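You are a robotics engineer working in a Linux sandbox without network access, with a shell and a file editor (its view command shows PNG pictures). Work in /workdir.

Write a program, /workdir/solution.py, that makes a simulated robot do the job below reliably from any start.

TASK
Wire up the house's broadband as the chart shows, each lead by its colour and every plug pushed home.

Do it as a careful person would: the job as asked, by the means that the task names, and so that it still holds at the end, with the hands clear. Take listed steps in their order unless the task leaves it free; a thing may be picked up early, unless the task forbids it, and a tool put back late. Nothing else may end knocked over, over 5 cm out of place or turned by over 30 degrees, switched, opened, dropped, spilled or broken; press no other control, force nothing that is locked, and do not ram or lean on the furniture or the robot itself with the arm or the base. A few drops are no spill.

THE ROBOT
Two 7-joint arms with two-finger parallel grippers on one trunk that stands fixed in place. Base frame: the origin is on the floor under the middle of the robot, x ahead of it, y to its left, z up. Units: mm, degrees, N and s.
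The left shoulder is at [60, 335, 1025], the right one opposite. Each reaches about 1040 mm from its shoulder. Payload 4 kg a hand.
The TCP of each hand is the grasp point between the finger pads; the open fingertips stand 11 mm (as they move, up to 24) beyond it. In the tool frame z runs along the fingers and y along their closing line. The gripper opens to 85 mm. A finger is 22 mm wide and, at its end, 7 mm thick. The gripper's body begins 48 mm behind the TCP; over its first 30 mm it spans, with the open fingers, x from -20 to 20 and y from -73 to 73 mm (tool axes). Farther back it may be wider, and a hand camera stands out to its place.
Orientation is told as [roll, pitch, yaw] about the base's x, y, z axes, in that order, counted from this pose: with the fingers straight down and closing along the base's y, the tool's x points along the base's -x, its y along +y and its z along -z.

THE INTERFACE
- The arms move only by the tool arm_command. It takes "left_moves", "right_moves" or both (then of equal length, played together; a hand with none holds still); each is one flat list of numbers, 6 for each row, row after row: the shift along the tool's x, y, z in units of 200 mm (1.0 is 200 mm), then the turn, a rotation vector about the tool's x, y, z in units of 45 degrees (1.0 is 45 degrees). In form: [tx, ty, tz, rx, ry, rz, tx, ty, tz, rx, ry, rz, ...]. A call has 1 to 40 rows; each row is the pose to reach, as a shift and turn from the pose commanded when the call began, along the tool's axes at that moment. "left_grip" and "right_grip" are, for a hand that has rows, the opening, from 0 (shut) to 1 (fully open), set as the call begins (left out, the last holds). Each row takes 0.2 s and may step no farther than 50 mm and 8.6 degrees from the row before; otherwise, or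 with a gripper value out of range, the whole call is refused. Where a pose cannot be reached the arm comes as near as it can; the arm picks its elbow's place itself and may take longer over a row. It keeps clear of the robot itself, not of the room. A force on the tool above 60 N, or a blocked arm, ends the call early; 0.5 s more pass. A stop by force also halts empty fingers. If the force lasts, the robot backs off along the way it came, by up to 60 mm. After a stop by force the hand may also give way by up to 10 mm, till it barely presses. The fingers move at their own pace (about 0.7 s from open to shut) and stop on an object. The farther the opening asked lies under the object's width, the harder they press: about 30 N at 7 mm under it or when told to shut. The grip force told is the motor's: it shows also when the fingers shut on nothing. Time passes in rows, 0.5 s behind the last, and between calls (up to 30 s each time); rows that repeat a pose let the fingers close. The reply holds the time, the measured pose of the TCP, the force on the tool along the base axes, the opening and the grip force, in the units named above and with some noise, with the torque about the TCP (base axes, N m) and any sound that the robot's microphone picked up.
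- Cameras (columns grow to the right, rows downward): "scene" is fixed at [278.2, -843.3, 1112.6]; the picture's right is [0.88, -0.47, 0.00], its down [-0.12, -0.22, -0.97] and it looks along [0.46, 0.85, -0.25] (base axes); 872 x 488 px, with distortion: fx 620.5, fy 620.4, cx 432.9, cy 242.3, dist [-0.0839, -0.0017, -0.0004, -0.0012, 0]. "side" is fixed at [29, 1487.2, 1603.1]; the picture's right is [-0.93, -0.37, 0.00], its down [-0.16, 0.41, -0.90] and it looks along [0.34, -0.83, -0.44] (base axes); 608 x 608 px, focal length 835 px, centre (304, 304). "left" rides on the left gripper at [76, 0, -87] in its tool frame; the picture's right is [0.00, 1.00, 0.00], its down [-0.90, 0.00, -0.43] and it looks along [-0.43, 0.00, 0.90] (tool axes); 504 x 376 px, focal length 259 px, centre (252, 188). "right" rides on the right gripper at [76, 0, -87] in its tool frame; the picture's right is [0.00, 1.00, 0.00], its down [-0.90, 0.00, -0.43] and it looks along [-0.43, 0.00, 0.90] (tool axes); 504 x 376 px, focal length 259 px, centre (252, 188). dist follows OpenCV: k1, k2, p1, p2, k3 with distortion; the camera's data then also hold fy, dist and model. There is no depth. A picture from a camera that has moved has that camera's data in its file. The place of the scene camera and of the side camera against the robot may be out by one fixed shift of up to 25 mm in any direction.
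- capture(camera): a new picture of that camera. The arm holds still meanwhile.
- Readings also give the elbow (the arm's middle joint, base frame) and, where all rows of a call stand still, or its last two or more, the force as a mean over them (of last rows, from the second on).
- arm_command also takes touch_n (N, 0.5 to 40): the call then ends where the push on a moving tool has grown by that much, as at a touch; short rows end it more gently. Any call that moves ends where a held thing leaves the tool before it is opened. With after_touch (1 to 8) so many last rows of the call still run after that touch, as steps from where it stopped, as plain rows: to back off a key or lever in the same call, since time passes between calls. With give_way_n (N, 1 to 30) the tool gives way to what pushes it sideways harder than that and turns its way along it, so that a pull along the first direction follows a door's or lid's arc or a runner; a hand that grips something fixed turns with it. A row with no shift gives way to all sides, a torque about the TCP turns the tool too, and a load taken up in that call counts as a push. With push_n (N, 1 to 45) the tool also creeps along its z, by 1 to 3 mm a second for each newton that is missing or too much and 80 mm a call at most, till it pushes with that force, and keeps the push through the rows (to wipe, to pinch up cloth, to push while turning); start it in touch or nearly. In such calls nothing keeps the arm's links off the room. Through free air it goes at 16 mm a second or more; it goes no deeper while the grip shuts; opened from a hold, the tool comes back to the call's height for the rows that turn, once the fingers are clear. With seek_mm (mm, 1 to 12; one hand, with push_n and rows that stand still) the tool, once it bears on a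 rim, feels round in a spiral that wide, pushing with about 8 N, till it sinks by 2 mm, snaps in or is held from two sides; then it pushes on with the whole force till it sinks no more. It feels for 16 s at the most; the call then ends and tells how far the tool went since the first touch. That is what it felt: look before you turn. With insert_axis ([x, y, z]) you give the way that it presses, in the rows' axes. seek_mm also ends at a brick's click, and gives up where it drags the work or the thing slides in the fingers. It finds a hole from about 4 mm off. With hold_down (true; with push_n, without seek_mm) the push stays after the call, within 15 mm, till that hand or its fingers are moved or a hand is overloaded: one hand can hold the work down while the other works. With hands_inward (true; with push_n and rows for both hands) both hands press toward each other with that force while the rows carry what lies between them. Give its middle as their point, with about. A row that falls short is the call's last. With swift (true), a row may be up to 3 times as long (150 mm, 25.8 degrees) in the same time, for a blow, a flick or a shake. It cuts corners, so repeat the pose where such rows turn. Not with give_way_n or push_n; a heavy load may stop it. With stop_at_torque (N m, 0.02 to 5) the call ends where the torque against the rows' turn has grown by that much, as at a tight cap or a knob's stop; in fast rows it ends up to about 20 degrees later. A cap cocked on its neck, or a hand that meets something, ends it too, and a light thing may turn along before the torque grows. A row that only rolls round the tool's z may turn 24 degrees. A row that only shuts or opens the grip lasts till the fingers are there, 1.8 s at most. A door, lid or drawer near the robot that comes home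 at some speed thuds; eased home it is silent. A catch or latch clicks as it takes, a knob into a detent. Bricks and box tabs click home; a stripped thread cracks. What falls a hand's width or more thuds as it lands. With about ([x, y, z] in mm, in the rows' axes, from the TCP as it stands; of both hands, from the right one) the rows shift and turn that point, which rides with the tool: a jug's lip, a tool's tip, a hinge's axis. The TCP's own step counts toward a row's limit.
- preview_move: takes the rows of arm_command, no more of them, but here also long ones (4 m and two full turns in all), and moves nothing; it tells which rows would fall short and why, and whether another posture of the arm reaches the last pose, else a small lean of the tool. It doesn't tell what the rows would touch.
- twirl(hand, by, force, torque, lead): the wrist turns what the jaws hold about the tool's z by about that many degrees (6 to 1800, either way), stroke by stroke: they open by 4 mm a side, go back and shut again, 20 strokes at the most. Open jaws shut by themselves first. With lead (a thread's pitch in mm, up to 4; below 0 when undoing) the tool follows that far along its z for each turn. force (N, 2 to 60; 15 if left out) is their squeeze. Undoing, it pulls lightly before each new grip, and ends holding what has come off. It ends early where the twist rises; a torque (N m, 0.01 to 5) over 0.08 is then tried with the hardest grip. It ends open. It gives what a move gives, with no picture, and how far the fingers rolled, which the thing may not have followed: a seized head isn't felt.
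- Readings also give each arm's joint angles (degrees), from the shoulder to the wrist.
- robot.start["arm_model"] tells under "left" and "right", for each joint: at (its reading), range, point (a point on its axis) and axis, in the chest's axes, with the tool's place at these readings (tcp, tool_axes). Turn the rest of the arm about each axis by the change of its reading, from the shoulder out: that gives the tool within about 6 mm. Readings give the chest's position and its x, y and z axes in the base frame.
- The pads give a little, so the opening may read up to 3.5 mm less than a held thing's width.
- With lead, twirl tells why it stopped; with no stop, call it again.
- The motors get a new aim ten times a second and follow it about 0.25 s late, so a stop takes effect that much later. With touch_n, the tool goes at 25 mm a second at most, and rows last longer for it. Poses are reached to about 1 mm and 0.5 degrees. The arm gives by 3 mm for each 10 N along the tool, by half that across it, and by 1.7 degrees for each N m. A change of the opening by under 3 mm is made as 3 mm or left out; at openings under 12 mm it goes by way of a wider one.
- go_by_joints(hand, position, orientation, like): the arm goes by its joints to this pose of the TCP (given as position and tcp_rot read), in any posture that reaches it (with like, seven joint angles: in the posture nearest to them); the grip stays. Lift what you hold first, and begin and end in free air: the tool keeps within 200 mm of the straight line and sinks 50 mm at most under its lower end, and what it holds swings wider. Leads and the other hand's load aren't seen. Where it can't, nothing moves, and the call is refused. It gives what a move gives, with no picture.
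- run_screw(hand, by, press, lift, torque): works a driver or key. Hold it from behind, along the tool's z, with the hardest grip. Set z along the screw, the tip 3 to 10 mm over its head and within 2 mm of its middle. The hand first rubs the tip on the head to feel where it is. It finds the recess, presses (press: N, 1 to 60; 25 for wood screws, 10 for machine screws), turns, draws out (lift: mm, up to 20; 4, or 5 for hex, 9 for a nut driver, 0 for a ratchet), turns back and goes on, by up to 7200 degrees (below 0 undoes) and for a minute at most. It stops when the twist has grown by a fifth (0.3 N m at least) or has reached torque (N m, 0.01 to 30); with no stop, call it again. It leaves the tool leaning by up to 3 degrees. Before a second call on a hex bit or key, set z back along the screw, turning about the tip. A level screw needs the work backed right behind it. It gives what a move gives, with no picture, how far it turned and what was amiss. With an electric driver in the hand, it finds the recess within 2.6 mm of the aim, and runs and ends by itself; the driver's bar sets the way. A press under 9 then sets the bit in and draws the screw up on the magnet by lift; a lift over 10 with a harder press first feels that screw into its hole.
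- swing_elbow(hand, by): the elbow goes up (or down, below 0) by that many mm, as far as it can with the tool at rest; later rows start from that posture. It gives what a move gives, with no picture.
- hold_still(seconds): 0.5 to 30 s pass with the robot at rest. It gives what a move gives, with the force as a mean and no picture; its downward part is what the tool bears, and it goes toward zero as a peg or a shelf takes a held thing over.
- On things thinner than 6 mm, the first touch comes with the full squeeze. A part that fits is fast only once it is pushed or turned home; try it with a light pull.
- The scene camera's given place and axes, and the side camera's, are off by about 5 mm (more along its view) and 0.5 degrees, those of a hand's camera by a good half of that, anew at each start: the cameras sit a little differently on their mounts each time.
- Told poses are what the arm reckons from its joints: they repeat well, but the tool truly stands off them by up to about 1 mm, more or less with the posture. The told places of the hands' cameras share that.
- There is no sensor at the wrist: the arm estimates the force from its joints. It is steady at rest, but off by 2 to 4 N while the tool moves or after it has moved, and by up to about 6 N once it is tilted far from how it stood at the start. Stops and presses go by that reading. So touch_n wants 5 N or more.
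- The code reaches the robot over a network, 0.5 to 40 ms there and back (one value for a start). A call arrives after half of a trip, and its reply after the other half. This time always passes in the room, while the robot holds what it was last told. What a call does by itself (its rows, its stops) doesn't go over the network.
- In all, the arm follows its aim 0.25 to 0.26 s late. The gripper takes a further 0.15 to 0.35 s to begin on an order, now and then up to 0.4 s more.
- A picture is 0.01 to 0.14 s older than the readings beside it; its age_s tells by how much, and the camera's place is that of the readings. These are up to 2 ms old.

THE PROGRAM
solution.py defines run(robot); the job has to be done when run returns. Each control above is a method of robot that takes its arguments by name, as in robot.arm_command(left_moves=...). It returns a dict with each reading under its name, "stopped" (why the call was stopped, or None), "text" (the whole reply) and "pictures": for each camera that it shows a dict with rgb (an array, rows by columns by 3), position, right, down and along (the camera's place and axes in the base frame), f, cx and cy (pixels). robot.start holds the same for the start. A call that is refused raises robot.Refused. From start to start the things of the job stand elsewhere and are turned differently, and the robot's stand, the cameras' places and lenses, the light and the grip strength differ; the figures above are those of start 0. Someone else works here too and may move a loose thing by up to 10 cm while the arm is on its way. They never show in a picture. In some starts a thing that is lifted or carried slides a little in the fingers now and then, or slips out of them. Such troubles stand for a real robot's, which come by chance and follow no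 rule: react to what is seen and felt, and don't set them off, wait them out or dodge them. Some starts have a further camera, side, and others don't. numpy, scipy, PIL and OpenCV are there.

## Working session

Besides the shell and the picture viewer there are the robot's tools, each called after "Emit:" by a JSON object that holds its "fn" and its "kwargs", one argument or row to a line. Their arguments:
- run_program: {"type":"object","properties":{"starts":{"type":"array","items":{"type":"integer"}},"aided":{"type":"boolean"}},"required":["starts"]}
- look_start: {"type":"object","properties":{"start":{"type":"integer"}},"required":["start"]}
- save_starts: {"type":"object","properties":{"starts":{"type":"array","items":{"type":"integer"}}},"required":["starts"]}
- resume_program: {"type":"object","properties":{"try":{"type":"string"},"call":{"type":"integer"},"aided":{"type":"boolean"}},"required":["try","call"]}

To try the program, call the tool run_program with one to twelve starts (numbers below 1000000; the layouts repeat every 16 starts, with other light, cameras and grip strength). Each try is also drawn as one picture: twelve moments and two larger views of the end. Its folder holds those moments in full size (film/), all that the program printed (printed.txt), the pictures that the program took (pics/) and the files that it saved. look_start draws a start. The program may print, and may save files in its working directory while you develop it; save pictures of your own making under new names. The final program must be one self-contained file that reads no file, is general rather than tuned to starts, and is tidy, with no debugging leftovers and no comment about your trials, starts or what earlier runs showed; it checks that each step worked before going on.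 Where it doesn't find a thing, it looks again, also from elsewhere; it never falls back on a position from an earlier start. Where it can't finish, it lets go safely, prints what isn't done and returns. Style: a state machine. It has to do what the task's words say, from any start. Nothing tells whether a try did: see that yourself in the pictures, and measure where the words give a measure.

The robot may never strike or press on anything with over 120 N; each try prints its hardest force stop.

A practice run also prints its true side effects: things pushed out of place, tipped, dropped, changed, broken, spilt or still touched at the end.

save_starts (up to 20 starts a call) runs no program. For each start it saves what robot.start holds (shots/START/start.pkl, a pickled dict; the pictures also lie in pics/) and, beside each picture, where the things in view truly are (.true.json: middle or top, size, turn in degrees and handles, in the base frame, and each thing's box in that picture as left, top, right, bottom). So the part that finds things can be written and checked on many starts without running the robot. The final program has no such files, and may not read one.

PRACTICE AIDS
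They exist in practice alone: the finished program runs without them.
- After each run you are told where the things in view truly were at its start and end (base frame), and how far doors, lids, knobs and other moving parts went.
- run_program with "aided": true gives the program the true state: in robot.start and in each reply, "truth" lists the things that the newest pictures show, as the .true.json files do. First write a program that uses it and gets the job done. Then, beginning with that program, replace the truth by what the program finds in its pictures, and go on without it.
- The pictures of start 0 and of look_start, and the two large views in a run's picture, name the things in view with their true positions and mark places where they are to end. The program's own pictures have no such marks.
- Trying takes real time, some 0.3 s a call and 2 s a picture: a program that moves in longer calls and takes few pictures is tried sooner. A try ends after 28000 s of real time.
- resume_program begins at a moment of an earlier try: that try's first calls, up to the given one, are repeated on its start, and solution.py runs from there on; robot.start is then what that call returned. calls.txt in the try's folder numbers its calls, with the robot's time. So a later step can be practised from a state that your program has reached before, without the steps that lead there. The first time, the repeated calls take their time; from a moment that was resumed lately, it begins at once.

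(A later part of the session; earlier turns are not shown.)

```bash
cd /workdir && cat src/p4_hand.py src/p5_grasp.py
```

```text
FULL_OPENING = 85.0
CAMERA_IN_TOOL = np.array([76.0, 0.0, -87.0])
# Elbow out and wrist flipped: the hand can then yaw both ways without meeting a joint's end.
WORKING_POSTURE = [-68, 46, -97, 110, -116, -63, -47]
YAW_LIMIT = 105.0


class Setback(Exception):
    """A step didn't work; the message says what was seen or felt."""


@dataclass
class Pose:
    """A TCP pose: fingers down, then pitched (below 0: tips ahead), leant sideways and yawed."""
    position: np.ndarray
    yaw: float
    pitch: float
    lean: float = 0.0

    @property
    def angles(self):
        return np.array([self.yaw, self.lean, self.pitch])

    @property
    def rotation(self):
        return Rotation.from_euler("ZXY", self.angles, degrees=True).as_matrix() @ FINGERS_DOWN

    def points(self, local):
        return self.position + np.asarray(local) @ self.rotation.T

    def local(self, points):
        return (np.asarray(points) - self.position) @ self.rotation

    def shifted(self, shift):
        return replace(self, position=self.position + shift)

    def toward(self, other, share):
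        yaw, lean, pitch = self.angles + share * (other.angles - self.angles)
        return Pose(self.position + share * (other.position - self.position), yaw, pitch, lean)


def placing(local, target, yaw, pitch, lean=0.0):
    """The pose that brings a point of the tool frame to the target."""
    pose = Pose(np.zeros(3), yaw, pitch, lean)
    return pose.shifted(target - pose.points(local))


def looking(target, distance, yaw, pitch, lean=0.0):
    """The pose whose camera has the target at that distance, well clear of the fingers."""
    return placing(CAMERA_IN_TOOL + distance * np.array([-0.3, 0.0, 0.954]), target, yaw, pitch, lean)


@lru_cache
def hand_points(opening):
    """Points all over the gripper and its camera, in the tool frame."""
    parts = gripper_parts(opening) + [CAMERA_IN_TOOL + cuboid([-25, -22, -40], [28, 22, 8])]
    return np.vstack([(part[:, None] * share + part[None] * (1 - share)).reshape(-1, 3)
                      for part in parts for share in (0.125, 0.25, 0.5)])


class Hand:
    """One arm with its gripper and camera, and the board as this arm reckons its place."""

    def __init__(self, robot, name, seated):
        self.robot, self.name, self.seated = robot, name, seated
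        self.side = 1 if name == "left" else -1
        self.reply = robot.start
        self.mount = np.zeros(6)
        self.board = None
        self.sightings = []
        self.strain = np.zeros(3)
        model = robot.start["arm_model"][name]
        shoulder, elbow, wrist = np.array(model["point"])[[1, 3, 5]]
        self.shoulder = shoulder + robot.start["chest position"]
        self.arm_length = np.linalg.norm(elbow - shoulder) + np.linalg.norm(wrist - elbow)
        self.hand_length = np.linalg.norm(model["tcp"] - wrist)

    def reading(self, what):
        return np.array(self.reply[f"{self.name}_{what}"], float)

    @property
    def opening(self):
        return float(self.reading("grip_width"))

    @property
    def pose(self):
        yaw, lean, pitch = Rotation.from_matrix(turn(*self.reading("tcp_rot"))).as_euler("ZXY", degrees=True)
        return Pose(self.reading("position"), yaw, pitch, lean)

    @property
    def home(self):
        """Where the hand waits, out of the other's way and overlooking its side of the table."""
        return Pose(np.array([520.0, 400.0 * self.side, 1020.0]), 0.0, -15.0)

    @property
    def heard_snap(self):
        return any(line.startswith("heard") and ("snap" in line or "click" in line)
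                   for line in self.reply["text"].splitlines())

    def reaches(self, pose):
        wrist = pose.points([0, 0, -self.hand_length])
        return abs(pose.yaw) <= YAW_LIMIT and np.linalg.norm(wrist - self.shoulder) < self.arm_length - 14

    def fits(self, pose, opening, margin=3.0):
        """Whether the hand reaches the pose and stays off the boxes, their board and the seated plugs there."""
        if not self.reaches(pose):
            return False
        points = pose.points(hand_points(opening))
        depth, offset, height = self.board.local(points).T
        level = (depth > BOOT_END - BODY_HALF[0] - 8) & (depth < 0) & (height < SOCKET_HEIGHT + BODY_HALF[2] + 1)
        by_body = depth[level] > -2 * BODY_HALF[0] - 3
        half_width = np.where(by_body, BODY_HALF[1], 4.5) + margin / 2
        return not (any(np.any(abs(offset[level] - SOCKET_OFFSETS[socket]) < half_width) for socket in self.seated)
                    or self.board.blocks(points, margin))

    def under_lead(self, pose, opening):
        """Whether the lead of a seated plug hangs over or between the fingers."""
        half = opening / 2 + 8
        tips = grid([0, 0, 15], np.array([-11.0, 0, 11]), [1, 0, 0], np.arange(-half, half + 1, 4), [0, 1, 0])
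        depth, offset, _ = self.board.local(pose.points(tips)).T
        return any(np.any((abs(offset - SOCKET_OFFSETS[socket]) < 5) & (depth < 0)) for socket in self.seated)

    def sees(self, pose, target):
        """Whether the boxes leave the camera a free view of the target."""
        return not self.board.blocks(np.linspace(pose.points(CAMERA_IN_TOOL), target, 40)[:-5], 8)

    def command(self, rows, opening=None, **options):
        """Play rows of (shift, rotation vector) in the tool's axes."""
        options[f"{self.name}_moves"] = (np.asarray(rows) / [200, 200, 200, 45, 45, 45]).ravel().tolist()
        if opening is not None:
            options[f"{self.name}_grip"] = float(opening / FULL_OPENING)
        self.reply = self.robot.arm_command(**options)

    def move(self, *poses, stride=40.0, swing=7.5, within=9.0, **options):
        """Go through the poses, stride mm and swing degrees a row at the most."""
        self.ease()
        path = [self.pose]
        for pose in poses:
            start = path[-1]
            count = int(np.ceil(max(np.linalg.norm(pose.position - start.position) / stride,
                                    np.linalg.norm(pose.angles - start.angles) / swing, 1)))
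            path += [start.toward(pose, row / count) for row in range(1, count + 1)]
        path = path[1:]
        while path:
            here = self.pose
            count = min(40, sum(1 for _ in itertools.takewhile(lambda pose: abs(pose.yaw - here.yaw) < 140, path)))
            rows, path = path[:count], path[count:]
            self.command([np.r_[here.local(pose.position),
                                Rotation.from_matrix(here.rotation.T @ pose.rotation).as_rotvec(degrees=True)]
                          for pose in rows], **options)
            miss = np.linalg.norm(self.pose.position - rows[-1].position)
            if miss > within or np.abs(self.pose.angles - rows[-1].angles).max() > max(4.0, within / 2):
                raise Setback(f"the {self.name} hand stopped {miss:.0f} mm off its aim")

    def settle(self, pose, within=0.6):
        """Take out what a longer move has left over."""
        for _ in range(2):
            here = self.pose
            if np.linalg.norm(here.position - pose.position) > within or np.abs(here.angles - pose.angles).max() > 0.8:
                self.move(pose, stride=10)

    def press(self, shift, rows=1, **options):
        """Shift the commanded pose against a load, keeping count of how far the hand lags behind it."""
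        before = self.pose
        local = np.asarray(shift) @ before.rotation
        self.command([np.r_[local * row / rows, 0, 0, 0] for row in range(1, rows + 1)], **options)
        lag = self.strain + shift - (self.pose.position - before.position)
        self.strain = np.zeros(3) if self.reply["stopped"] else lag

    def push(self, way, lag):
        """Push along the way till the hand lags that far behind its commanded pose: about 2 N for each mm."""
        for _ in range(4):
            missing = lag - self.strain @ way
            if missing > 1.5:
                self.press(missing * way, rows=int(missing / 3) + 1)

    def ease(self):
        """Take nearly all load off, by bringing the commanded pose back toward where the hand is."""
        if np.linalg.norm(self.strain) > 1.5:
            self.press(-0.88 * self.strain, rows=2)
        self.strain = np.zeros(3)

    def grip(self, opening):
        self.command(np.zeros((2, 6)), opening)

    def take_posture(self):
        for x, y, z in ((520, 400, 1020), (560, 420, 1100), (480, 460, 1080), (600, 360, 1160), (440, 400, 1140)) * 2:
            position = np.array([x, y * self.side, z], float)
            try:
                self.reply = self.robot.go_by_joints(hand=self.name, position=position.tolist(),
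                                                     orientation=[0, -15, 0], like=WORKING_POSTURE)
            except self.robot.Refused:
                self.move(replace(self.pose, position=position), within=200)
                continue
            if np.abs(self.reading("joint angles") - WORKING_POSTURE).max() < 50:
                return
        raise Setback(f"the {self.name} arm found no way into its working posture")

    def view(self):
        return View(self.robot.capture(camera=self.name)["pictures"][self.name], self.mount)

    def sight(self):
        pose = self.pose
        return Sight(self.view(), self.board, [pose.points(part) for part in gripper_parts(self.opening)])

    def learn_board(self, view, reach):
        """Refine the board's pose and the camera's mount by this view; tells how many sockets showed."""
        seen = sight_sockets(view, self.board, reach)
        if seen:
            self.sightings += seen
            self.board, self.mount = adjust(self.sightings, self.board, self.mount)
        return len(seen)


HOVER_HEIGHT = 45.0
SAFE_HEIGHT = 135.0
INSERTION_PITCHES = (-40.0, -7.0)
SWERVES = (0, -12, 12, -24, 24)
LEANS = (0, -6, 6, -12, 12, -17, 17, -24, 24)
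PITCHES = (-18, -23, -28, -33, -39, -14, -10, -4, 3, 11, 19)


@dataclass(frozen=True)
class Hold:
    """Where the fingers take a plug: how far along it, how wide they come down, how far over the table."""
    along: float
    opening: float
    clearance: float
    swerve: float       # how far the hand's yaw may be off the plug's; the shutting fingers turn it true
    pitch: float        # the best one
    cost: float

    @property
    def by_lead(self):
        return self.along < -BODY_HALF[0]


WIDE = Hold(-1.0, 36.0, 1.0, 24, -18, 0.0)
NARROW = Hold(-1.0, 25.0, 1.0, 12, -18, 0.3)
OVER_CABLES = Hold(-1.0, 25.0, 5.4, 12, -10, 3.0)
# These holds only serve to pull the plug out into the open.
BY_FRONT = Hold(6.0, 21.0, 1.0, 0, -18, 6.0)
BY_BOOT = Hold(-35.0, 19.0, 1.0, 12, -8, 7.0)
BY_CABLE = Hold(-56.0, 22.0, 0.8, 24, -8, 8.0)
HOLDS = (WIDE, NARROW, OVER_CABLES, BY_FRONT, BY_BOOT, BY_CABLE)


@dataclass
class Grasp:
    """A way to take a plug. A backward grasp has the hand facing the plug's lead."""
    plug: Plug
    hold: Hold
    pose: Pose
    backward: bool

    @property
    def hover(self):
        return self.pose.shifted(HOVER_HEIGHT * UP)


@dataclass
class Held:
    """A plug in the fingers: its centre in the tool frame, and the hand's pitch at which it is level."""
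    grasp: Grasp
    centre: np.ndarray
    pitch: float
    width: float

    @property
    def askew(self):
        """Whether a square plug is gripped by other faces than its sides."""
        return self.grasp.plug.colour != ROUND_COLOUR and not self.grasp.hold.by_lead and not 14.8 < self.width < 17.2

    @property
    def insertable(self):
        """Whether the plug is held flat by its sides, in a way that lets the hand bring it to a socket."""
        return (INSERTION_PITCHES[0] <= self.pitch <= INSERTION_PITCHES[1] and self.width < 16.4
                and self.grasp.hold in (WIDE, NARROW, OVER_CABLES) and not (self.askew or self.grasp.backward))

    def pose(self, target, yaw, lean=0.0):
        return placing(self.centre, target, yaw, self.pitch, lean)

    def plug(self, pose):
        return Plug(self.grasp.plug.colour, pose.points(self.centre), pose.yaw, pose.pitch - self.pitch)


def grasps(plug, holds, table):
    """All ways to take the plug by these holds, the best first."""
    roll = wrap(plug.roll, 180)
    rolled = plug.colour != ROUND_COLOUR and 12 < abs(roll) < 62
    ways = []
    for hold, way, swerve, lean, pitch in itertools.product(holds, (1, -1), SWERVES, LEANS, PITCHES):
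        if abs(swerve) <= hold.swerve:
            level = pitch - way * plug.pitch
            best_lean = way * roll if rolled and not hold.by_lead else 0
            cost = (hold.cost + 9 * (way < 0) + abs(swerve) / 14 + abs(level - hold.pitch) / 12
                    + abs(lean - best_lean) * (hold.opening + 12) / 240
                    + 3 * (not hold.by_lead and not INSERTION_PITCHES[0] + 1 < level < INSERTION_PITCHES[1] - 1))
            ways.append((cost, hold, way, swerve, lean, pitch))
    for _, hold, way, swerve, lean, pitch in sorted(ways, key=lambda entry: entry[0]):
        middle = plug.points([hold.along, 0, 0])
        floor = table + hold.clearance + (hold.opening / 2 + 6) * sine(lean)
        lowest = max(floor, middle[2] - (9.0 if hold.by_lead else 5.5))
        # On what is round, the fingertips must come below the middle, or they ride over it.
        limit = -3.0 if hold.by_lead else -1.0 if plug.colour == ROUND_COLOUR else 0.5
        if lowest < middle[2] + limit:
            tip = np.r_[middle[:2], max(lowest + 11 * sine(pitch - way * plug.pitch), floor + 11 * sine(pitch))]
            pose = placing([0, 0, tip_reach(0)], tip, wrap(plug.yaw + swerve + 90 - 90 * way), pitch, lean)
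            yield Grasp(plug, hold, pose, way < 0)


def crowding(sight, plug):
    """A test of whether, in this sight, another cable or plug lies in the way of a grasp's fingers."""
    table = sight.board.table
    plug_itself = fill_hulls(sight.view, [plug.points(part) for part in plug_parts(plug.colour)], 3)
    elsewhere = ~(sight.fingers | sight.boxes | plug_itself)
    cables = (np.max(list(sight.colours.values()), axis=0) * elsewhere).astype(np.float32)
    size = int(8 * sight.view.focal / np.linalg.norm(plug.centre - sight.view.position))
    plugs = cv2.morphologyEx(cables, cv2.MORPH_OPEN, np.ones((size, size), np.uint8))

    def crowded(grasp):
        hold, yaw = grasp.hold, grasp.pose.yaw
        things, height = (plugs, BODY_HALF[2]) if hold is OVER_CABLES else (cables, CABLE_RADIUS)
        across = np.arange(7.0 if hold.by_lead else 11.0, hold.opening / 2 + 9)
        middle = np.r_[plug.points([hold.along, 0, 0])[:2], table + height]
        zone = grid(middle, np.arange(-12.0, 12.1), heading(yaw), np.r_[-across, across], heading(yaw + 90))
        return (sight.view.sample(things, zone) > 0.7).sum() > 12
    return crowded


def plan_grasp(hand, plug, holds=HOLDS, sights=()):
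    """The best grasp by these holds that the hand has room for, and that the sights show to be clear; or None.

    A hold by the lead that would catch a seated plug's lead too comes last.
    """
    tests = [crowding(sight, plug) for sight in sights]
    last_resort = None
    for grasp in grasps(plug, holds, hand.board.table):
        way_down = (grasp.pose.shifted(lift * UP) for lift in (0, 20, HOVER_HEIGHT, SAFE_HEIGHT))
        if all(hand.fits(pose, grasp.hold.opening) for pose in way_down) and not any(test(grasp) for test in tests):
            if not (grasp.hold.by_lead and hand.under_lead(grasp.pose, grasp.hold.opening)):
                return grasp
            last_resort = last_resort or grasp
    return last_resort


def measure_held(sight, expected):
    """The held plug as the hand's camera shows it. The fingers fix its yaw and roll; it may slide and pitch."""
    pivot = [-3.0, 0.0, 2.0]
    ray = expected.points(pivot) - sight.view.position

    def prior(plug):
        return [(plug.points(pivot) - expected.points(pivot)) @ ray / np.linalg.norm(ray) / 0.02,
                (plug.yaw - expected.yaw) / 0.05, plug.roll / 0.05, (plug.pitch - expected.pitch) / 15]
    return fit_plug([sight], expected, prior, rounds=((7.0, 1.5), (4.0, 0.6), (3.5, 0.4)))


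def free_spot(hand, sights, colour, wish, mate):
    """A bare place before the boxes to lay a plug down, as near the wished offset as may be."""
    board, pitch = hand.board, 4.0
    depths, offsets = np.arange(-200, 40, pitch), np.arange(-600, 600, pitch)
    places = grid(board.place(0, 0, 3), depths, board.inward, offsets, board.left)
    taken = np.zeros(places.shape[:2], bool)
    comes_along = np.linalg.norm((places - mate)[..., :2], axis=-1) > 110 if mate is not None else True
    for sight in sights:
        own = sight.view.sample(cv2.dilate(sight.colours[colour], np.ones((7, 7))), places) > 0.25
        shown = sight.view.sample(cv2.dilate(sight.clutter.astype(np.float32), np.ones((2, 2))), places) > 0.5
        taken |= shown & ~(own & comes_along) & ((depths > -165) & (depths < -8))[:, None]
    room = cv2.distanceTransform((~taken).astype(np.uint8), cv2.DIST_L2, 5) * pitch
    costs = []
    for depth, offset in itertools.product((-48, -70, -92), np.arange(-500, 501, 10)):
        rows = np.searchsorted(depths, depth + np.array([-30, -15, 0, 15]))
        clearance = room[rows, np.searchsorted(offsets, offset)].min()
        costs.append((abs(offset - wish) + abs(depth + 48) + 12 * max(38 - clearance, 0), depth, offset))
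    for _, depth, offset in sorted(costs):
        spot = board.place(depth, offset, BODY_HALF[2])
        if all(hand.fits(placing([0, 0, 21], spot, board.yaw, pitch), WIDE.opening) for pitch in (-10, -28)):
            return spot
    raise Setback("there is no place to lay the plug down")
```

```bash
cd /workdir && sed -n 1,420p src/p6_job.py
```

```text
# A lead that takes more tries than a round has waits till the others have had theirs.
ROUNDS = 3
TRIES_PER_ROUND = 9
MOST_STEPS = 700
CARRY_HEIGHT = 76.0
CARRY_DEPTH = -48.0
CORNER_OFFSET = 345.0
LEAST_PLUG_WIDTH = 11.5
# A plug that is further than this from home and won't go on under a light push has met the rim or is jammed.
ENTERED = 5.5
LIGHT_PUSH = 19.0
MOST_PUSH = 48.0
# Where to try next then, as (left, up).
PROBES = ((0, 0), (0, 2), (0, -2), (2, 0), (-2, 0), (0, 4), (0, -4))
# Ways to lay down a plug that didn't lie flat: (1 on its own side of its mate or -1 on the other, lean).
TURNOVERS = ((1, 0), (-1, 0), (1, 55), (1, -55))
# The left hand's views; the right hand's are their mirror images.
# To find the board, as (x, y, z, pitch) of the hand:
BOARD_VIEWS = ((560, 60, 950, -25), (520, 0, 980, -25), (580, 130, 940, -35), (480, 60, 1000, -15))
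# To calibrate on the sockets, as (offset looked at, distance, yaw, pitch, lean):
SOCKET_VIEWS = ((40, 170, 0, -45, 0), (30, 190, 35, -20, 0), (120, 190, -35, -20, 0),
                (150, 200, 0, -12, 20), (140, 190, 0, -25, -20))
# To read the chart, as (depth, offset, height, pitch) of the hand:
CHART_VIEWS = ((-90, 20, 215, -58), (-130, 90, 240, -55), (-60, -30, 200, -62))
# To look for a plug that the usual views don't show, as (depth and offset looked at, yaw, pitch):
FURTHER_VIEWS = ((160, 400, 0, -28), (0, 520, 25, -20), (-90, 330, -50, -10),
                 (-70, 120, -40, -12), (-90, 250, 50, -10), (-120, 0, 0, -5))


class State(Enum):
    """Each state is the Job method of the same name, which returns the next state."""
    READY = auto()
    CALIBRATE = auto()
    READ_CHART = auto()
    SURVEY = auto()
    PLAN = auto()
    INSPECT = auto()
    FIND_CABLE = auto()
    GRASP = auto()
    SWEEP = auto()
    CARRY = auto()
    INSERT = auto()
    SET_DOWN = auto()
    RELEASE = auto()
    RECOVER = auto()
    SECURE = auto()
    FINISH = auto()
    DONE = auto()


class Job:
    def __init__(self, robot):
        self.robot = robot
        self.wiring = None          # colour -> its two sockets
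        self.seated = set()         # sockets whose plug is home
        self.firm = {}              # socket -> how far the hand lagged while it pushed the plug right home
        self.to_secure = []         # sockets whose plug is still to get its last push
        self.hands = [Hand(robot, "right", self.seated), Hand(robot, "left", self.seated)]
        self.hand = self.hands[0]
        self.tries = Counter()      # by colour
        self.turnovers = Counter()  # by socket
        self.misses = []            # (place, hold) of the grasps that failed since a lead was last moved
        self.lead = None            # the colour being worked on
        self.sights, self.plugs = [], []
        self.plug = self.mate = self.socket = self.grasp_plan = self.held = None
        self.only_move = False      # the plug is to be laid down, not plugged in
        self.retaken = False        # the last plug was laid down because it had slid

    def run(self):
        state = State.READY
        for _ in range(MOST_STEPS):
            try:
                state = getattr(self, state.name.lower())()
            except (Setback, self.robot.Refused) as setback:
                print(f"{state.name.lower()} ({self.lead}): {setback}")
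                state = self.after_setback(state)
            if state is State.DONE:
                return
        self.finish()

    def after_setback(self, state):
        if state is State.FINISH:
            return State.DONE
        if state in (State.READY, State.CALIBRATE, State.READ_CHART, State.SURVEY, State.RECOVER, State.SECURE):
            self.tries[None] += 1
        if self.tries[None] > 8:
            return State.FINISH
        if self.wiring is None:
            return state
        if state is State.INSPECT:
            self.misses += [(self.plug.centre, hold) for hold in HOLDS]
        if state is State.GRASP:
            self.misses.append((self.grasp_plan.plug.centre, self.grasp_plan.hold))
        if state in (State.SET_DOWN, State.RECOVER):
            self.held = None
        return State.RECOVER

    def open_sockets(self, colour):
        return [socket for socket in self.wiring[colour] if socket not in self.seated]

    def hand_for(self, colour):
        return self.hands[int(SOCKET_OFFSETS[self.wiring[colour]].mean() > 0)]

    def rise(self, hand):
        """The pose straight above the hand from which it clears the boxes."""
        table = hand.board.table if hand.board else TABLE_GUESS
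        return hand.pose.shifted(max(table + SAFE_HEIGHT - hand.pose.position[2], 0.0) * UP)

    def use(self, hand):
        """Work with this hand, the other waiting at its home."""
        for other in self.hands:
            if other is not hand and np.linalg.norm(other.pose.position - other.home.position) > 30:
                other.move(self.rise(other), other.home, within=30)
        self.hand = hand
        return hand

    def ready(self):
        for hand in self.hands:
            hand.take_posture()
        return State.CALIBRATE

    def calibrate(self):
        """Each hand finds the board, then sees its sockets from all sides to learn how its camera sits."""
        for hand in self.hands:
            side = self.use(hand).side
            for x, y, z, pitch in BOARD_VIEWS:
                hand.move(Pose(np.array([x, y * side, z], float), 0, pitch), opening=FULL_OPENING, within=30)
                view = hand.view()
                hand.board, hand.sightings = find_board(view), []
                if hand.board and hand.learn_board(view, 5) >= 3:
                    break
            else:
                raise Setback(f"the {hand.name} camera doesn't find the sockets")
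            for offset, distance, yaw, pitch, lean in SOCKET_VIEWS:
                targets = [hand.board.place(0, (offset + out) * side, SOCKET_HEIGHT) for out in (0, 40, 80, 120)]
                poses = (looking(target, distance, yaw * side, pitch, lean * side) for target in targets)
                for pose in itertools.islice(filter(hand.reaches, poses), 1):
                    hand.move(pose, within=30)
                    hand.learn_board(hand.view(), 7)
            if len(hand.sightings) < 15:
                raise Setback(f"the {hand.name} camera saw too few sockets")
        return State.READ_CHART

    def read_chart(self):
        for hand, (depth, offset, height, pitch) in itertools.product(self.hands[::-1], CHART_VIEWS):
            pose = Pose(hand.board.place(depth, offset * hand.side, height), hand.board.yaw, pitch)
            self.use(hand).move(pose, within=30)
            self.wiring = read_chart(hand.sight())
            if self.wiring:
                for colour, sockets in self.wiring.items():
                    print(f"{colour}: " + " to ".join(SOCKET_NAMES[socket] for socket in sockets))
                return State.SURVEY
        raise Setback("the chart can't be made out")

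    def viewpoints(self, hand):
        """Poses that overlook the hand's half of the table: two usual ones, then further ones."""
        board, side = hand.board, hand.side
        middle = Pose(board.place(-170, 140 * side, 260), board.yaw, -8)
        further = [looking(board.place(depth, offset * side, 0), 300, yaw * side, pitch)
                   for depth, offset, yaw, pitch in FURTHER_VIEWS]
        return [middle, hand.home] + [pose for pose in further if hand.reaches(pose)]

    def overlook(self, hand, leads):
        """Take sights from one viewpoint after another till the loose plugs of these leads have shown clearly."""
        sights, found = [], {colour: [] for colour in leads}
        low, high = hand.board.middle[:2] + [[-215, -660], [340, 660]]
        for pose in self.viewpoints(self.use(hand)):
            hand.move(self.rise(hand), pose, opening=FULL_OPENING, within=30)
            sights.append(hand.sight())
            for colour in leads:
                found[colour] = distinct(found[colour] + find_plugs(sights[-1], colour, low, high))
            clear = {colour: sum(plug.quality > 0.66 for plug in found[colour]) for colour in leads}
            if len(sights) >= 2 and all(clear[colour] >= len(self.open_sockets(colour)) for colour in leads):
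                break
        return sights, found

    def survey(self):
        """Find the loose plugs of the lead in hand, or else of all leads that the next hand serves."""
        rounds = {colour: self.tries[colour] // TRIES_PER_ROUND for colour in self.wiring if self.open_sockets(colour)}
        waiting = [colour for colour in rounds if rounds[colour] == min(rounds.values()) < ROUNDS]
        if not waiting:
            return State.SECURE
        waiting.sort(key=lambda colour: (colour != self.lead, self.hand_for(colour) is not self.hand))
        own = self.hand_for(waiting[0])
        leads = [self.lead] if self.lead in waiting else [colour for colour in waiting if self.hand_for(colour) is own]
        self.sights, found = self.overlook(own, leads)
        if not any(found.values()):
            sights, found = self.overlook(next(hand for hand in self.hands if hand is not own), leads)
            if any(found.values()):
                self.sights = sights
        self.lead = self.first_lead(found)
        self.plugs = credible(found[self.lead], len(self.open_sockets(self.lead)))
        return State.PLAN

    def first_lead(self, found):
        """The lead to wire next: the one with the freest way to the front; of two that touch, the inner one."""
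        board = self.hand.board

        def way_to_go(colour):
            if not found[colour]:
                return np.inf
            depth, offset, _ = board.local(np.mean([plug.points([-115, 0, 0]) for plug in found[colour][:2]], axis=0))
            return depth + 1.5 * max(abs(offset), CORNER_OFFSET * (depth > 0))

        if any(touching(sight, *pair) for sight in self.sights for pair in itertools.combinations(found, 2)):
            return min(found, key=lambda colour: np.ptp(SOCKET_OFFSETS[self.wiring[colour]]))
        return min(found, key=way_to_go)

    def untried(self, plug, holds=HOLDS):
        """The holds that haven't yet failed on the plug where it lies."""
        failed = [hold for place, hold in self.misses if np.linalg.norm(place - plug.centre) < 15]
        return [hold for hold in holds if hold not in failed]

    def plan(self):
        """Choose a plug and its socket: the inner plug first, to the far socket, so the lead doesn't cross itself."""
        board, side = self.hand.board, self.hand_for(self.lead).side
        self.tries[self.lead] += 1
        sockets = sorted(self.open_sockets(self.lead), key=lambda socket: side * SOCKET_OFFSETS[socket])
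        plugs = sorted(self.plugs[:len(sockets)], key=lambda plug: side * board.local(plug.centre)[1])
        seated = [board.socket(socket) for socket in self.wiring[self.lead] if socket in self.seated]
        self.socket = sockets[0]
        hands = sorted(self.hands, key=lambda hand: hand.side != side)
        for plug, hand in itertools.product(plugs + self.plugs[len(sockets):], hands):
            self.grasp_plan = plan_grasp(hand, plug, self.untried(plug))
            if self.grasp_plan:
                self.plug, self.only_move = plug, plug is not plugs[0] and not seated
                self.mate = next(iter(seated + [other.centre for other in plugs if other is not plug]), None)
                self.use(hand)
                return State.INSPECT
        self.mate = next(iter(seated + [plug.centre for plug in plugs]), None)
        return State.FIND_CABLE

    def inspect(self):
        """Look at the plug from aside and from just above it, and settle on a grasp."""
        hand, table, first = self.hand, self.hand.board.table, self.grasp_plan
        aside = [looking(self.plug.centre, 200, first.pose.yaw + swing, min(first.pose.pitch, -12) + dip)
                 for dip in (0, -8) for swing in hand.side * np.array([25, -25, 45, -45, 0])]
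        free = (pose for pose in aside if hand.fits(pose, WIDE.opening, 12) and hand.sees(pose, self.plug.centre))
        start = next(free, first.hover.shifted(70 * UP))
        hand.move(start.shifted(max(table + SAFE_HEIGHT - start.position[2], 0) * UP), start, opening=WIDE.opening)
        sights = [hand.sight()]
        near = find_plugs(sights[0], self.lead, self.plug.centre[:2] - 25, self.plug.centre[:2] + 25)
        if not near:
            raise Setback("the plug is no longer where it was seen")
        plug = min(near, key=lambda other: np.linalg.norm(other.centre - self.plug.centre))
        self.approach(plan_grasp(hand, replace(plug, roll=0.0), [WIDE, NARROW]) or first)
        sights.append(hand.sight())
        plug = fit_plug(sights, plug, lying(table, 4))
        if plug.quality < 0.65:
            raise Setback("the two views of the plug don't agree")
        if plug.lies_flat(table):
            plug = fit_plug(sights[1:], plug, lying_flat(table), rounds=((3.5, 0.4),))
        holds = self.untried(plug)
        self.grasp_plan = plan_grasp(hand, plug, holds, sights) or plan_grasp(hand, plug, holds)
        if self.grasp_plan is None:
            raise Setback("there is no room to take the plug")
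        return State.GRASP

    def find_cable(self):
        """With no plug to be had, find a stretch of its cable to pull it out by."""
        hand = self.use(self.hand_for(self.lead))
        near, reach = (self.plugs[0].centre, 150) if self.plugs else (hand.board.place(-170, 250 * hand.side, 0), 400)

        def best_grasp(sights):
            stretches = [stretch for sight in sights for stretch in find_stretches(sight, self.lead, near, reach)]
            stretches.sort(key=lambda stretch: np.linalg.norm(stretch[0] - near))
            ends = (Plug(self.lead, middle - BY_CABLE.along * heading(yaw) + 4 * UP, yaw) for middle, yaw in stretches)
            plans = (plan_grasp(hand, end, self.untried(end, [BY_CABLE])) for end in ends)
            return next((plan for plan in plans if plan and not hand.under_lead(plan.pose, BY_CABLE.opening)), None)

        self.grasp_plan = best_grasp(self.sights)
        if self.grasp_plan is None:
            self.tries[self.lead] += 4
            self.misses = []
            raise Setback("neither a plug nor its cable can be had")
        self.approach(self.grasp_plan)
        self.grasp_plan = best_grasp([hand.sight()]) or self.grasp_plan
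        return State.GRASP

    def approach(self, grasp):
        """Hover over a grasp; from afar or with much turning, by way of the height that clears the boxes."""
        hand, here = self.hand, self.hand.pose
        steps = (here.toward(grasp.hover, share) for share in (0.2, 0.4, 0.6, 0.8))
        close = np.linalg.norm(here.position - grasp.hover.position) < 150
        direct = close and all(hand.fits(pose, WIDE.opening) for pose in steps)
        by_way_of = [] if direct else [self.rise(hand), grasp.pose.shifted(SAFE_HEIGHT * UP)]
        hand.move(*by_way_of, grasp.hover, opening=grasp.hold.opening)

    def straddle(self, grasp):
        """Bring the open fingers down on either side of what they are to take."""
        self.approach(grasp)
        self.hand.move(grasp.pose, stride=5, touch_n=6, within=2.5)
        self.hand.settle(grasp.pose, 1.0)

    def grasp(self):
        hand, grasp = self.hand, self.grasp_plan
        self.straddle(grasp)
        if grasp.hold.by_lead and hand.under_lead(grasp.pose, grasp.hold.opening):
            return State.SWEEP
        hand.grip(0)
        least, most = (1.2, 10.5) if grasp.hold.by_lead else (LEAST_PLUG_WIDTH, grasp.plug.widest_grip())
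        if not least < hand.opening < most:
            raise Setback(f"the fingers shut to {hand.opening:.1f} mm, which isn't the plug's width")
        pose = hand.pose
        self.held = Held(grasp, pose.local(grasp.plug.centre) * [1, 0, 1],
                         pose.pitch - grasp.plug.pitch * (-1 if grasp.backward else 1), hand.opening)
        if self.held.insertable and hand.reaches(self.seat()) and not self.only_move:
            return State.CARRY
        return State.SET_DOWN

    def sweep(self):
        """A cable under a seated plug's lead can't be lifted, so the open fingers push it out sideways."""
        hand, board = self.hand, self.hand.board
        offset = board.local(self.grasp_plan.plug.centre)[1]
        away = min(offset - SOCKET_OFFSETS[list(self.seated)], key=abs)
        hand.press(np.copysign(60, away) * board.left - 10 * board.inward, rows=12, touch_n=10)
        return State.RELEASE

    def seat(self):
        """The hand's pose at which the held plug is home."""
        board = self.hand.board
        return self.held.pose(board.socket(self.socket) - BODY_HALF[0] * board.inward, board.yaw)

    def still_held(self):
        return self.held is not None and self.hand.opening > 0.6 * self.held.width

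    def check_grip(self):
        if not self.still_held():
            raise Setback("the plug has left the fingers")

    def bring(self, goal):
        """Take the held plug round the end of the boxes and over the other leads, and lower it to the goal.

        Beside the boxes it stays low, as a loop that is pushed back from above flips over.
        """
        hand, board, held = self.hand, self.hand.board, self.held
        here = hand.pose
        depth, offset, height = board.local(here.points(held.centre))
        goal_offset = board.local(goal.points(held.centre))[1]

        def at(*place):
            return placing(held.centre, board.place(*place), goal.yaw, goal.pitch)

        def clear(start, end):
            return all(hand.fits(start.toward(end, share), round(held.width)) for share in np.linspace(0, 1, 9))

        path = [here.shifted(max(CARRY_HEIGHT - height, 0) * UP)]
        if depth > 0 or abs(offset) > CORNER_OFFSET - 30:
            corner = np.sign(offset) * max(abs(offset), CORNER_OFFSET * (depth > 0))
            for lift in (16, 45, BOX_HEIGHT + 20):
                path = [here.shifted(lift * UP), at(CARRY_DEPTH, corner, height + lift)]
                if clear(*path):
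                    break
            if abs(goal_offset) < abs(corner) - 60:
                path.append(at(CARRY_DEPTH, corner - 60 * np.sign(corner), max(height + lift, CARRY_HEIGHT)))
        if abs(goal_offset) < CORNER_OFFSET - 30 or abs(offset) < CORNER_OFFSET - 30:
            path.append(goal.shifted(max(CARRY_HEIGHT - board.local(goal.points(held.centre))[2], 0) * UP))
        # A lead that is held by its cable may be caught or come taut, so that move ends at a light pull.
        hand.move(*path, goal, stride=22, swing=6, **({"touch_n": 9} if held.grasp.hold.by_lead else {}))
        self.check_grip()

    def carry(self):
        """Bring the plug before its socket and see that it still sits in the fingers as it was taken."""
        hand, board, held = self.hand, self.hand.board, self.held
        before = board.place(CARRY_DEPTH - 4, SOCKET_OFFSETS[self.socket], 36)
        shows = [placing(held.centre, before, board.yaw, pitch) for pitch in (-10, -18, held.pitch)]
        self.bring(next(filter(hand.reaches, shows), shows[-1]))
        expected = held.plug(hand.pose)
        seen = measure_held(hand.sight(), expected)
        shift = hand.pose.local(seen.centre) - held.centre
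        log("HELD", self.lead, shift, round(seen.pitch - expected.pitch, 1), round(seen.quality, 2))
        most_pitch = 9 if self.lead == ROUND_COLOUR else 5.5
        slid = max(np.hypot(shift[0], shift[2]) / 2.3, abs(seen.pitch - expected.pitch) / most_pitch)
        self.retaken = seen.quality < 0.6 or slid > (2 if self.retaken else 1)
        if self.retaken:
            raise Setback("the plug has slid in the fingers")
        return State.INSERT

    def insert(self):
        """Feel the nose into the socket, push in small steps till the plug snaps, and then on to the bottom."""
        hand, board, seat = self.hand, self.hand.board, self.seat()

        def short():
            return (seat.position - hand.pose.position) @ board.inward

        for left, up in PROBES:
            before = seat.shifted(left * board.left + up * UP - (nose_length(self.lead) + 5) * board.inward)
            hand.move(before, stride=8)
            hand.settle(before)
            self.check_grip()
            rest = hand.reading("force")
            hand.press(13 * board.inward, rows=5)
            for _ in range(16):
                push = (rest - hand.reading("force")) @ board.inward
                log("INS", self.lead, left, up, "short", round(short(), 1), round(push))
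                if hand.heard_snap:
                    self.firm[self.socket] = min(hand.strain @ board.inward + 6, 15)
                    hand.push(board.inward, self.firm[self.socket])
                    self.seated.add(self.socket)
                    self.to_secure = sorted(self.seated, reverse=hand.side > 0)
                    log("HOME", self.lead, "short", round(short(), 1), hand.strain)
                    return State.RELEASE
                if push > (LIGHT_PUSH if short() > ENTERED else MOST_PUSH) or short() < -5:
                    break
                hand.press(3 * board.inward)
            if short() <= ENTERED:
                raise Setback("the plug doesn't snap home")
        raise Setback("the plug doesn't enter its socket")

    def set_down(self):
        """Lay the plug before the boxes, pointing at them and well apart from its mate, to be taken afresh.

        The lead keeps its bend, so parting its ends lays the loop flat and turns a plug off its side.
        """
        hand, board, held = self.hand, self.hand.board, self.held
        way, lean = 1, 0
        if held.askew:
            first = int(len(self.open_sockets(self.lead)) == 1)
```

```bash
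cd /workdir && sed -n 421,900p src/p6_job.py
```

```text
            way, lean = TURNOVERS[(first + self.turnovers[self.socket]) % len(TURNOVERS)]
            self.turnovers[self.socket] += 1
        wish = SOCKET_OFFSETS[self.socket]
        if self.mate is not None:
            own, mates = board.local([held.grasp.plug.centre, self.mate])[:, 1]
            wish = mates + way * np.sign(own - mates) * (190 if held.askew else 130)
        spot = free_spot(hand, self.sights, self.lead, wish, self.mate)
        yaw = np.copysign(YAW_LIMIT - 5, hand.pose.yaw) if held.grasp.backward else board.yaw
        self.bring(held.pose(spot + 30 * UP, yaw))
        if lean:
            hand.move(held.pose(spot + 30 * UP, yaw, lean), stride=20)
        hand.press(-30 * UP, rows=8, touch_n=6)
        return State.RELEASE

    def release(self):
        hand = self.hand
        hand.ease()
        hand.grip(26)
        self.held, self.misses = None, []
        hand.move(hand.pose.shifted(-25 * hand.pose.rotation[:, 2]), stride=12, within=10)
        return State.SURVEY

    def recover(self):
        """Get clear after a setback. A plug that is still held is laid down first."""
        hand = self.hand
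        hand.ease()
        if self.still_held():
            depth = hand.board.local(hand.pose.points(self.held.centre))[0]
            if CARRY_DEPTH + 5 < depth < 0:
                hand.move(hand.pose.shifted((CARRY_DEPTH - depth) * hand.board.inward), stride=5, within=10)
            return State.SET_DOWN
        self.held = None
        hand.grip(max(hand.opening + 8, 26) if hand.opening < 60 else None)
        hand.move(self.rise(hand), stride=20, within=20)
        return State.SURVEY

    def secure(self):
        """Give the next plug a last firm push, as a pull on its lead may have eased it out.

        One that is no longer there is looked for and plugged in again.
        """
        if not self.to_secure:
            return State.FINISH
        socket = self.to_secure.pop()
        self.lead = next(colour for colour, sockets in self.wiring.items() if socket in sockets)
        hand = self.use(self.hand_for(self.lead))
        board = hand.board
        plug = Plug(self.lead, board.socket(socket) - BODY_HALF[0] * board.inward, board.yaw)
        grasp = next(grasp for grasp in grasps(plug, [NARROW], board.table) if hand.reaches(grasp.pose))
        self.straddle(grasp)
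        hand.grip(0)
        if hand.opening < LEAST_PLUG_WIDTH:
            self.seated.remove(socket)
            raise Setback(f"the plug is no longer in {SOCKET_NAMES[socket]}")
        log("SECURE", self.lead, socket, hand.opening, hand.pose.position)
        hand.push(board.inward, self.firm[socket])
        hand.ease()
        log("SECURED", self.lead, socket, hand.pose.position)
        hand.grip(NARROW.opening)
        hand.move(grasp.hover, stride=12)
        return State.SECURE

    def finish(self):
        for colour, sockets in (self.wiring or {}).items():
            for socket in self.open_sockets(colour):
                print(f"not done: the {colour} plug isn't home in {SOCKET_NAMES[socket]}")
        if not self.wiring:
            print("not done: nothing is wired, as the board or the chart couldn't be made out")
        elif len(self.seated) == len(SOCKET_NAMES):
            print("all plugs are home")
        for hand in self.hands:
            if hand.opening < 20:
                hand.ease()
                hand.grip(26)
            hand.move(self.rise(hand), hand.home, within=60)
        return State.DONE


def run(robot):
    Job(robot).run()
```

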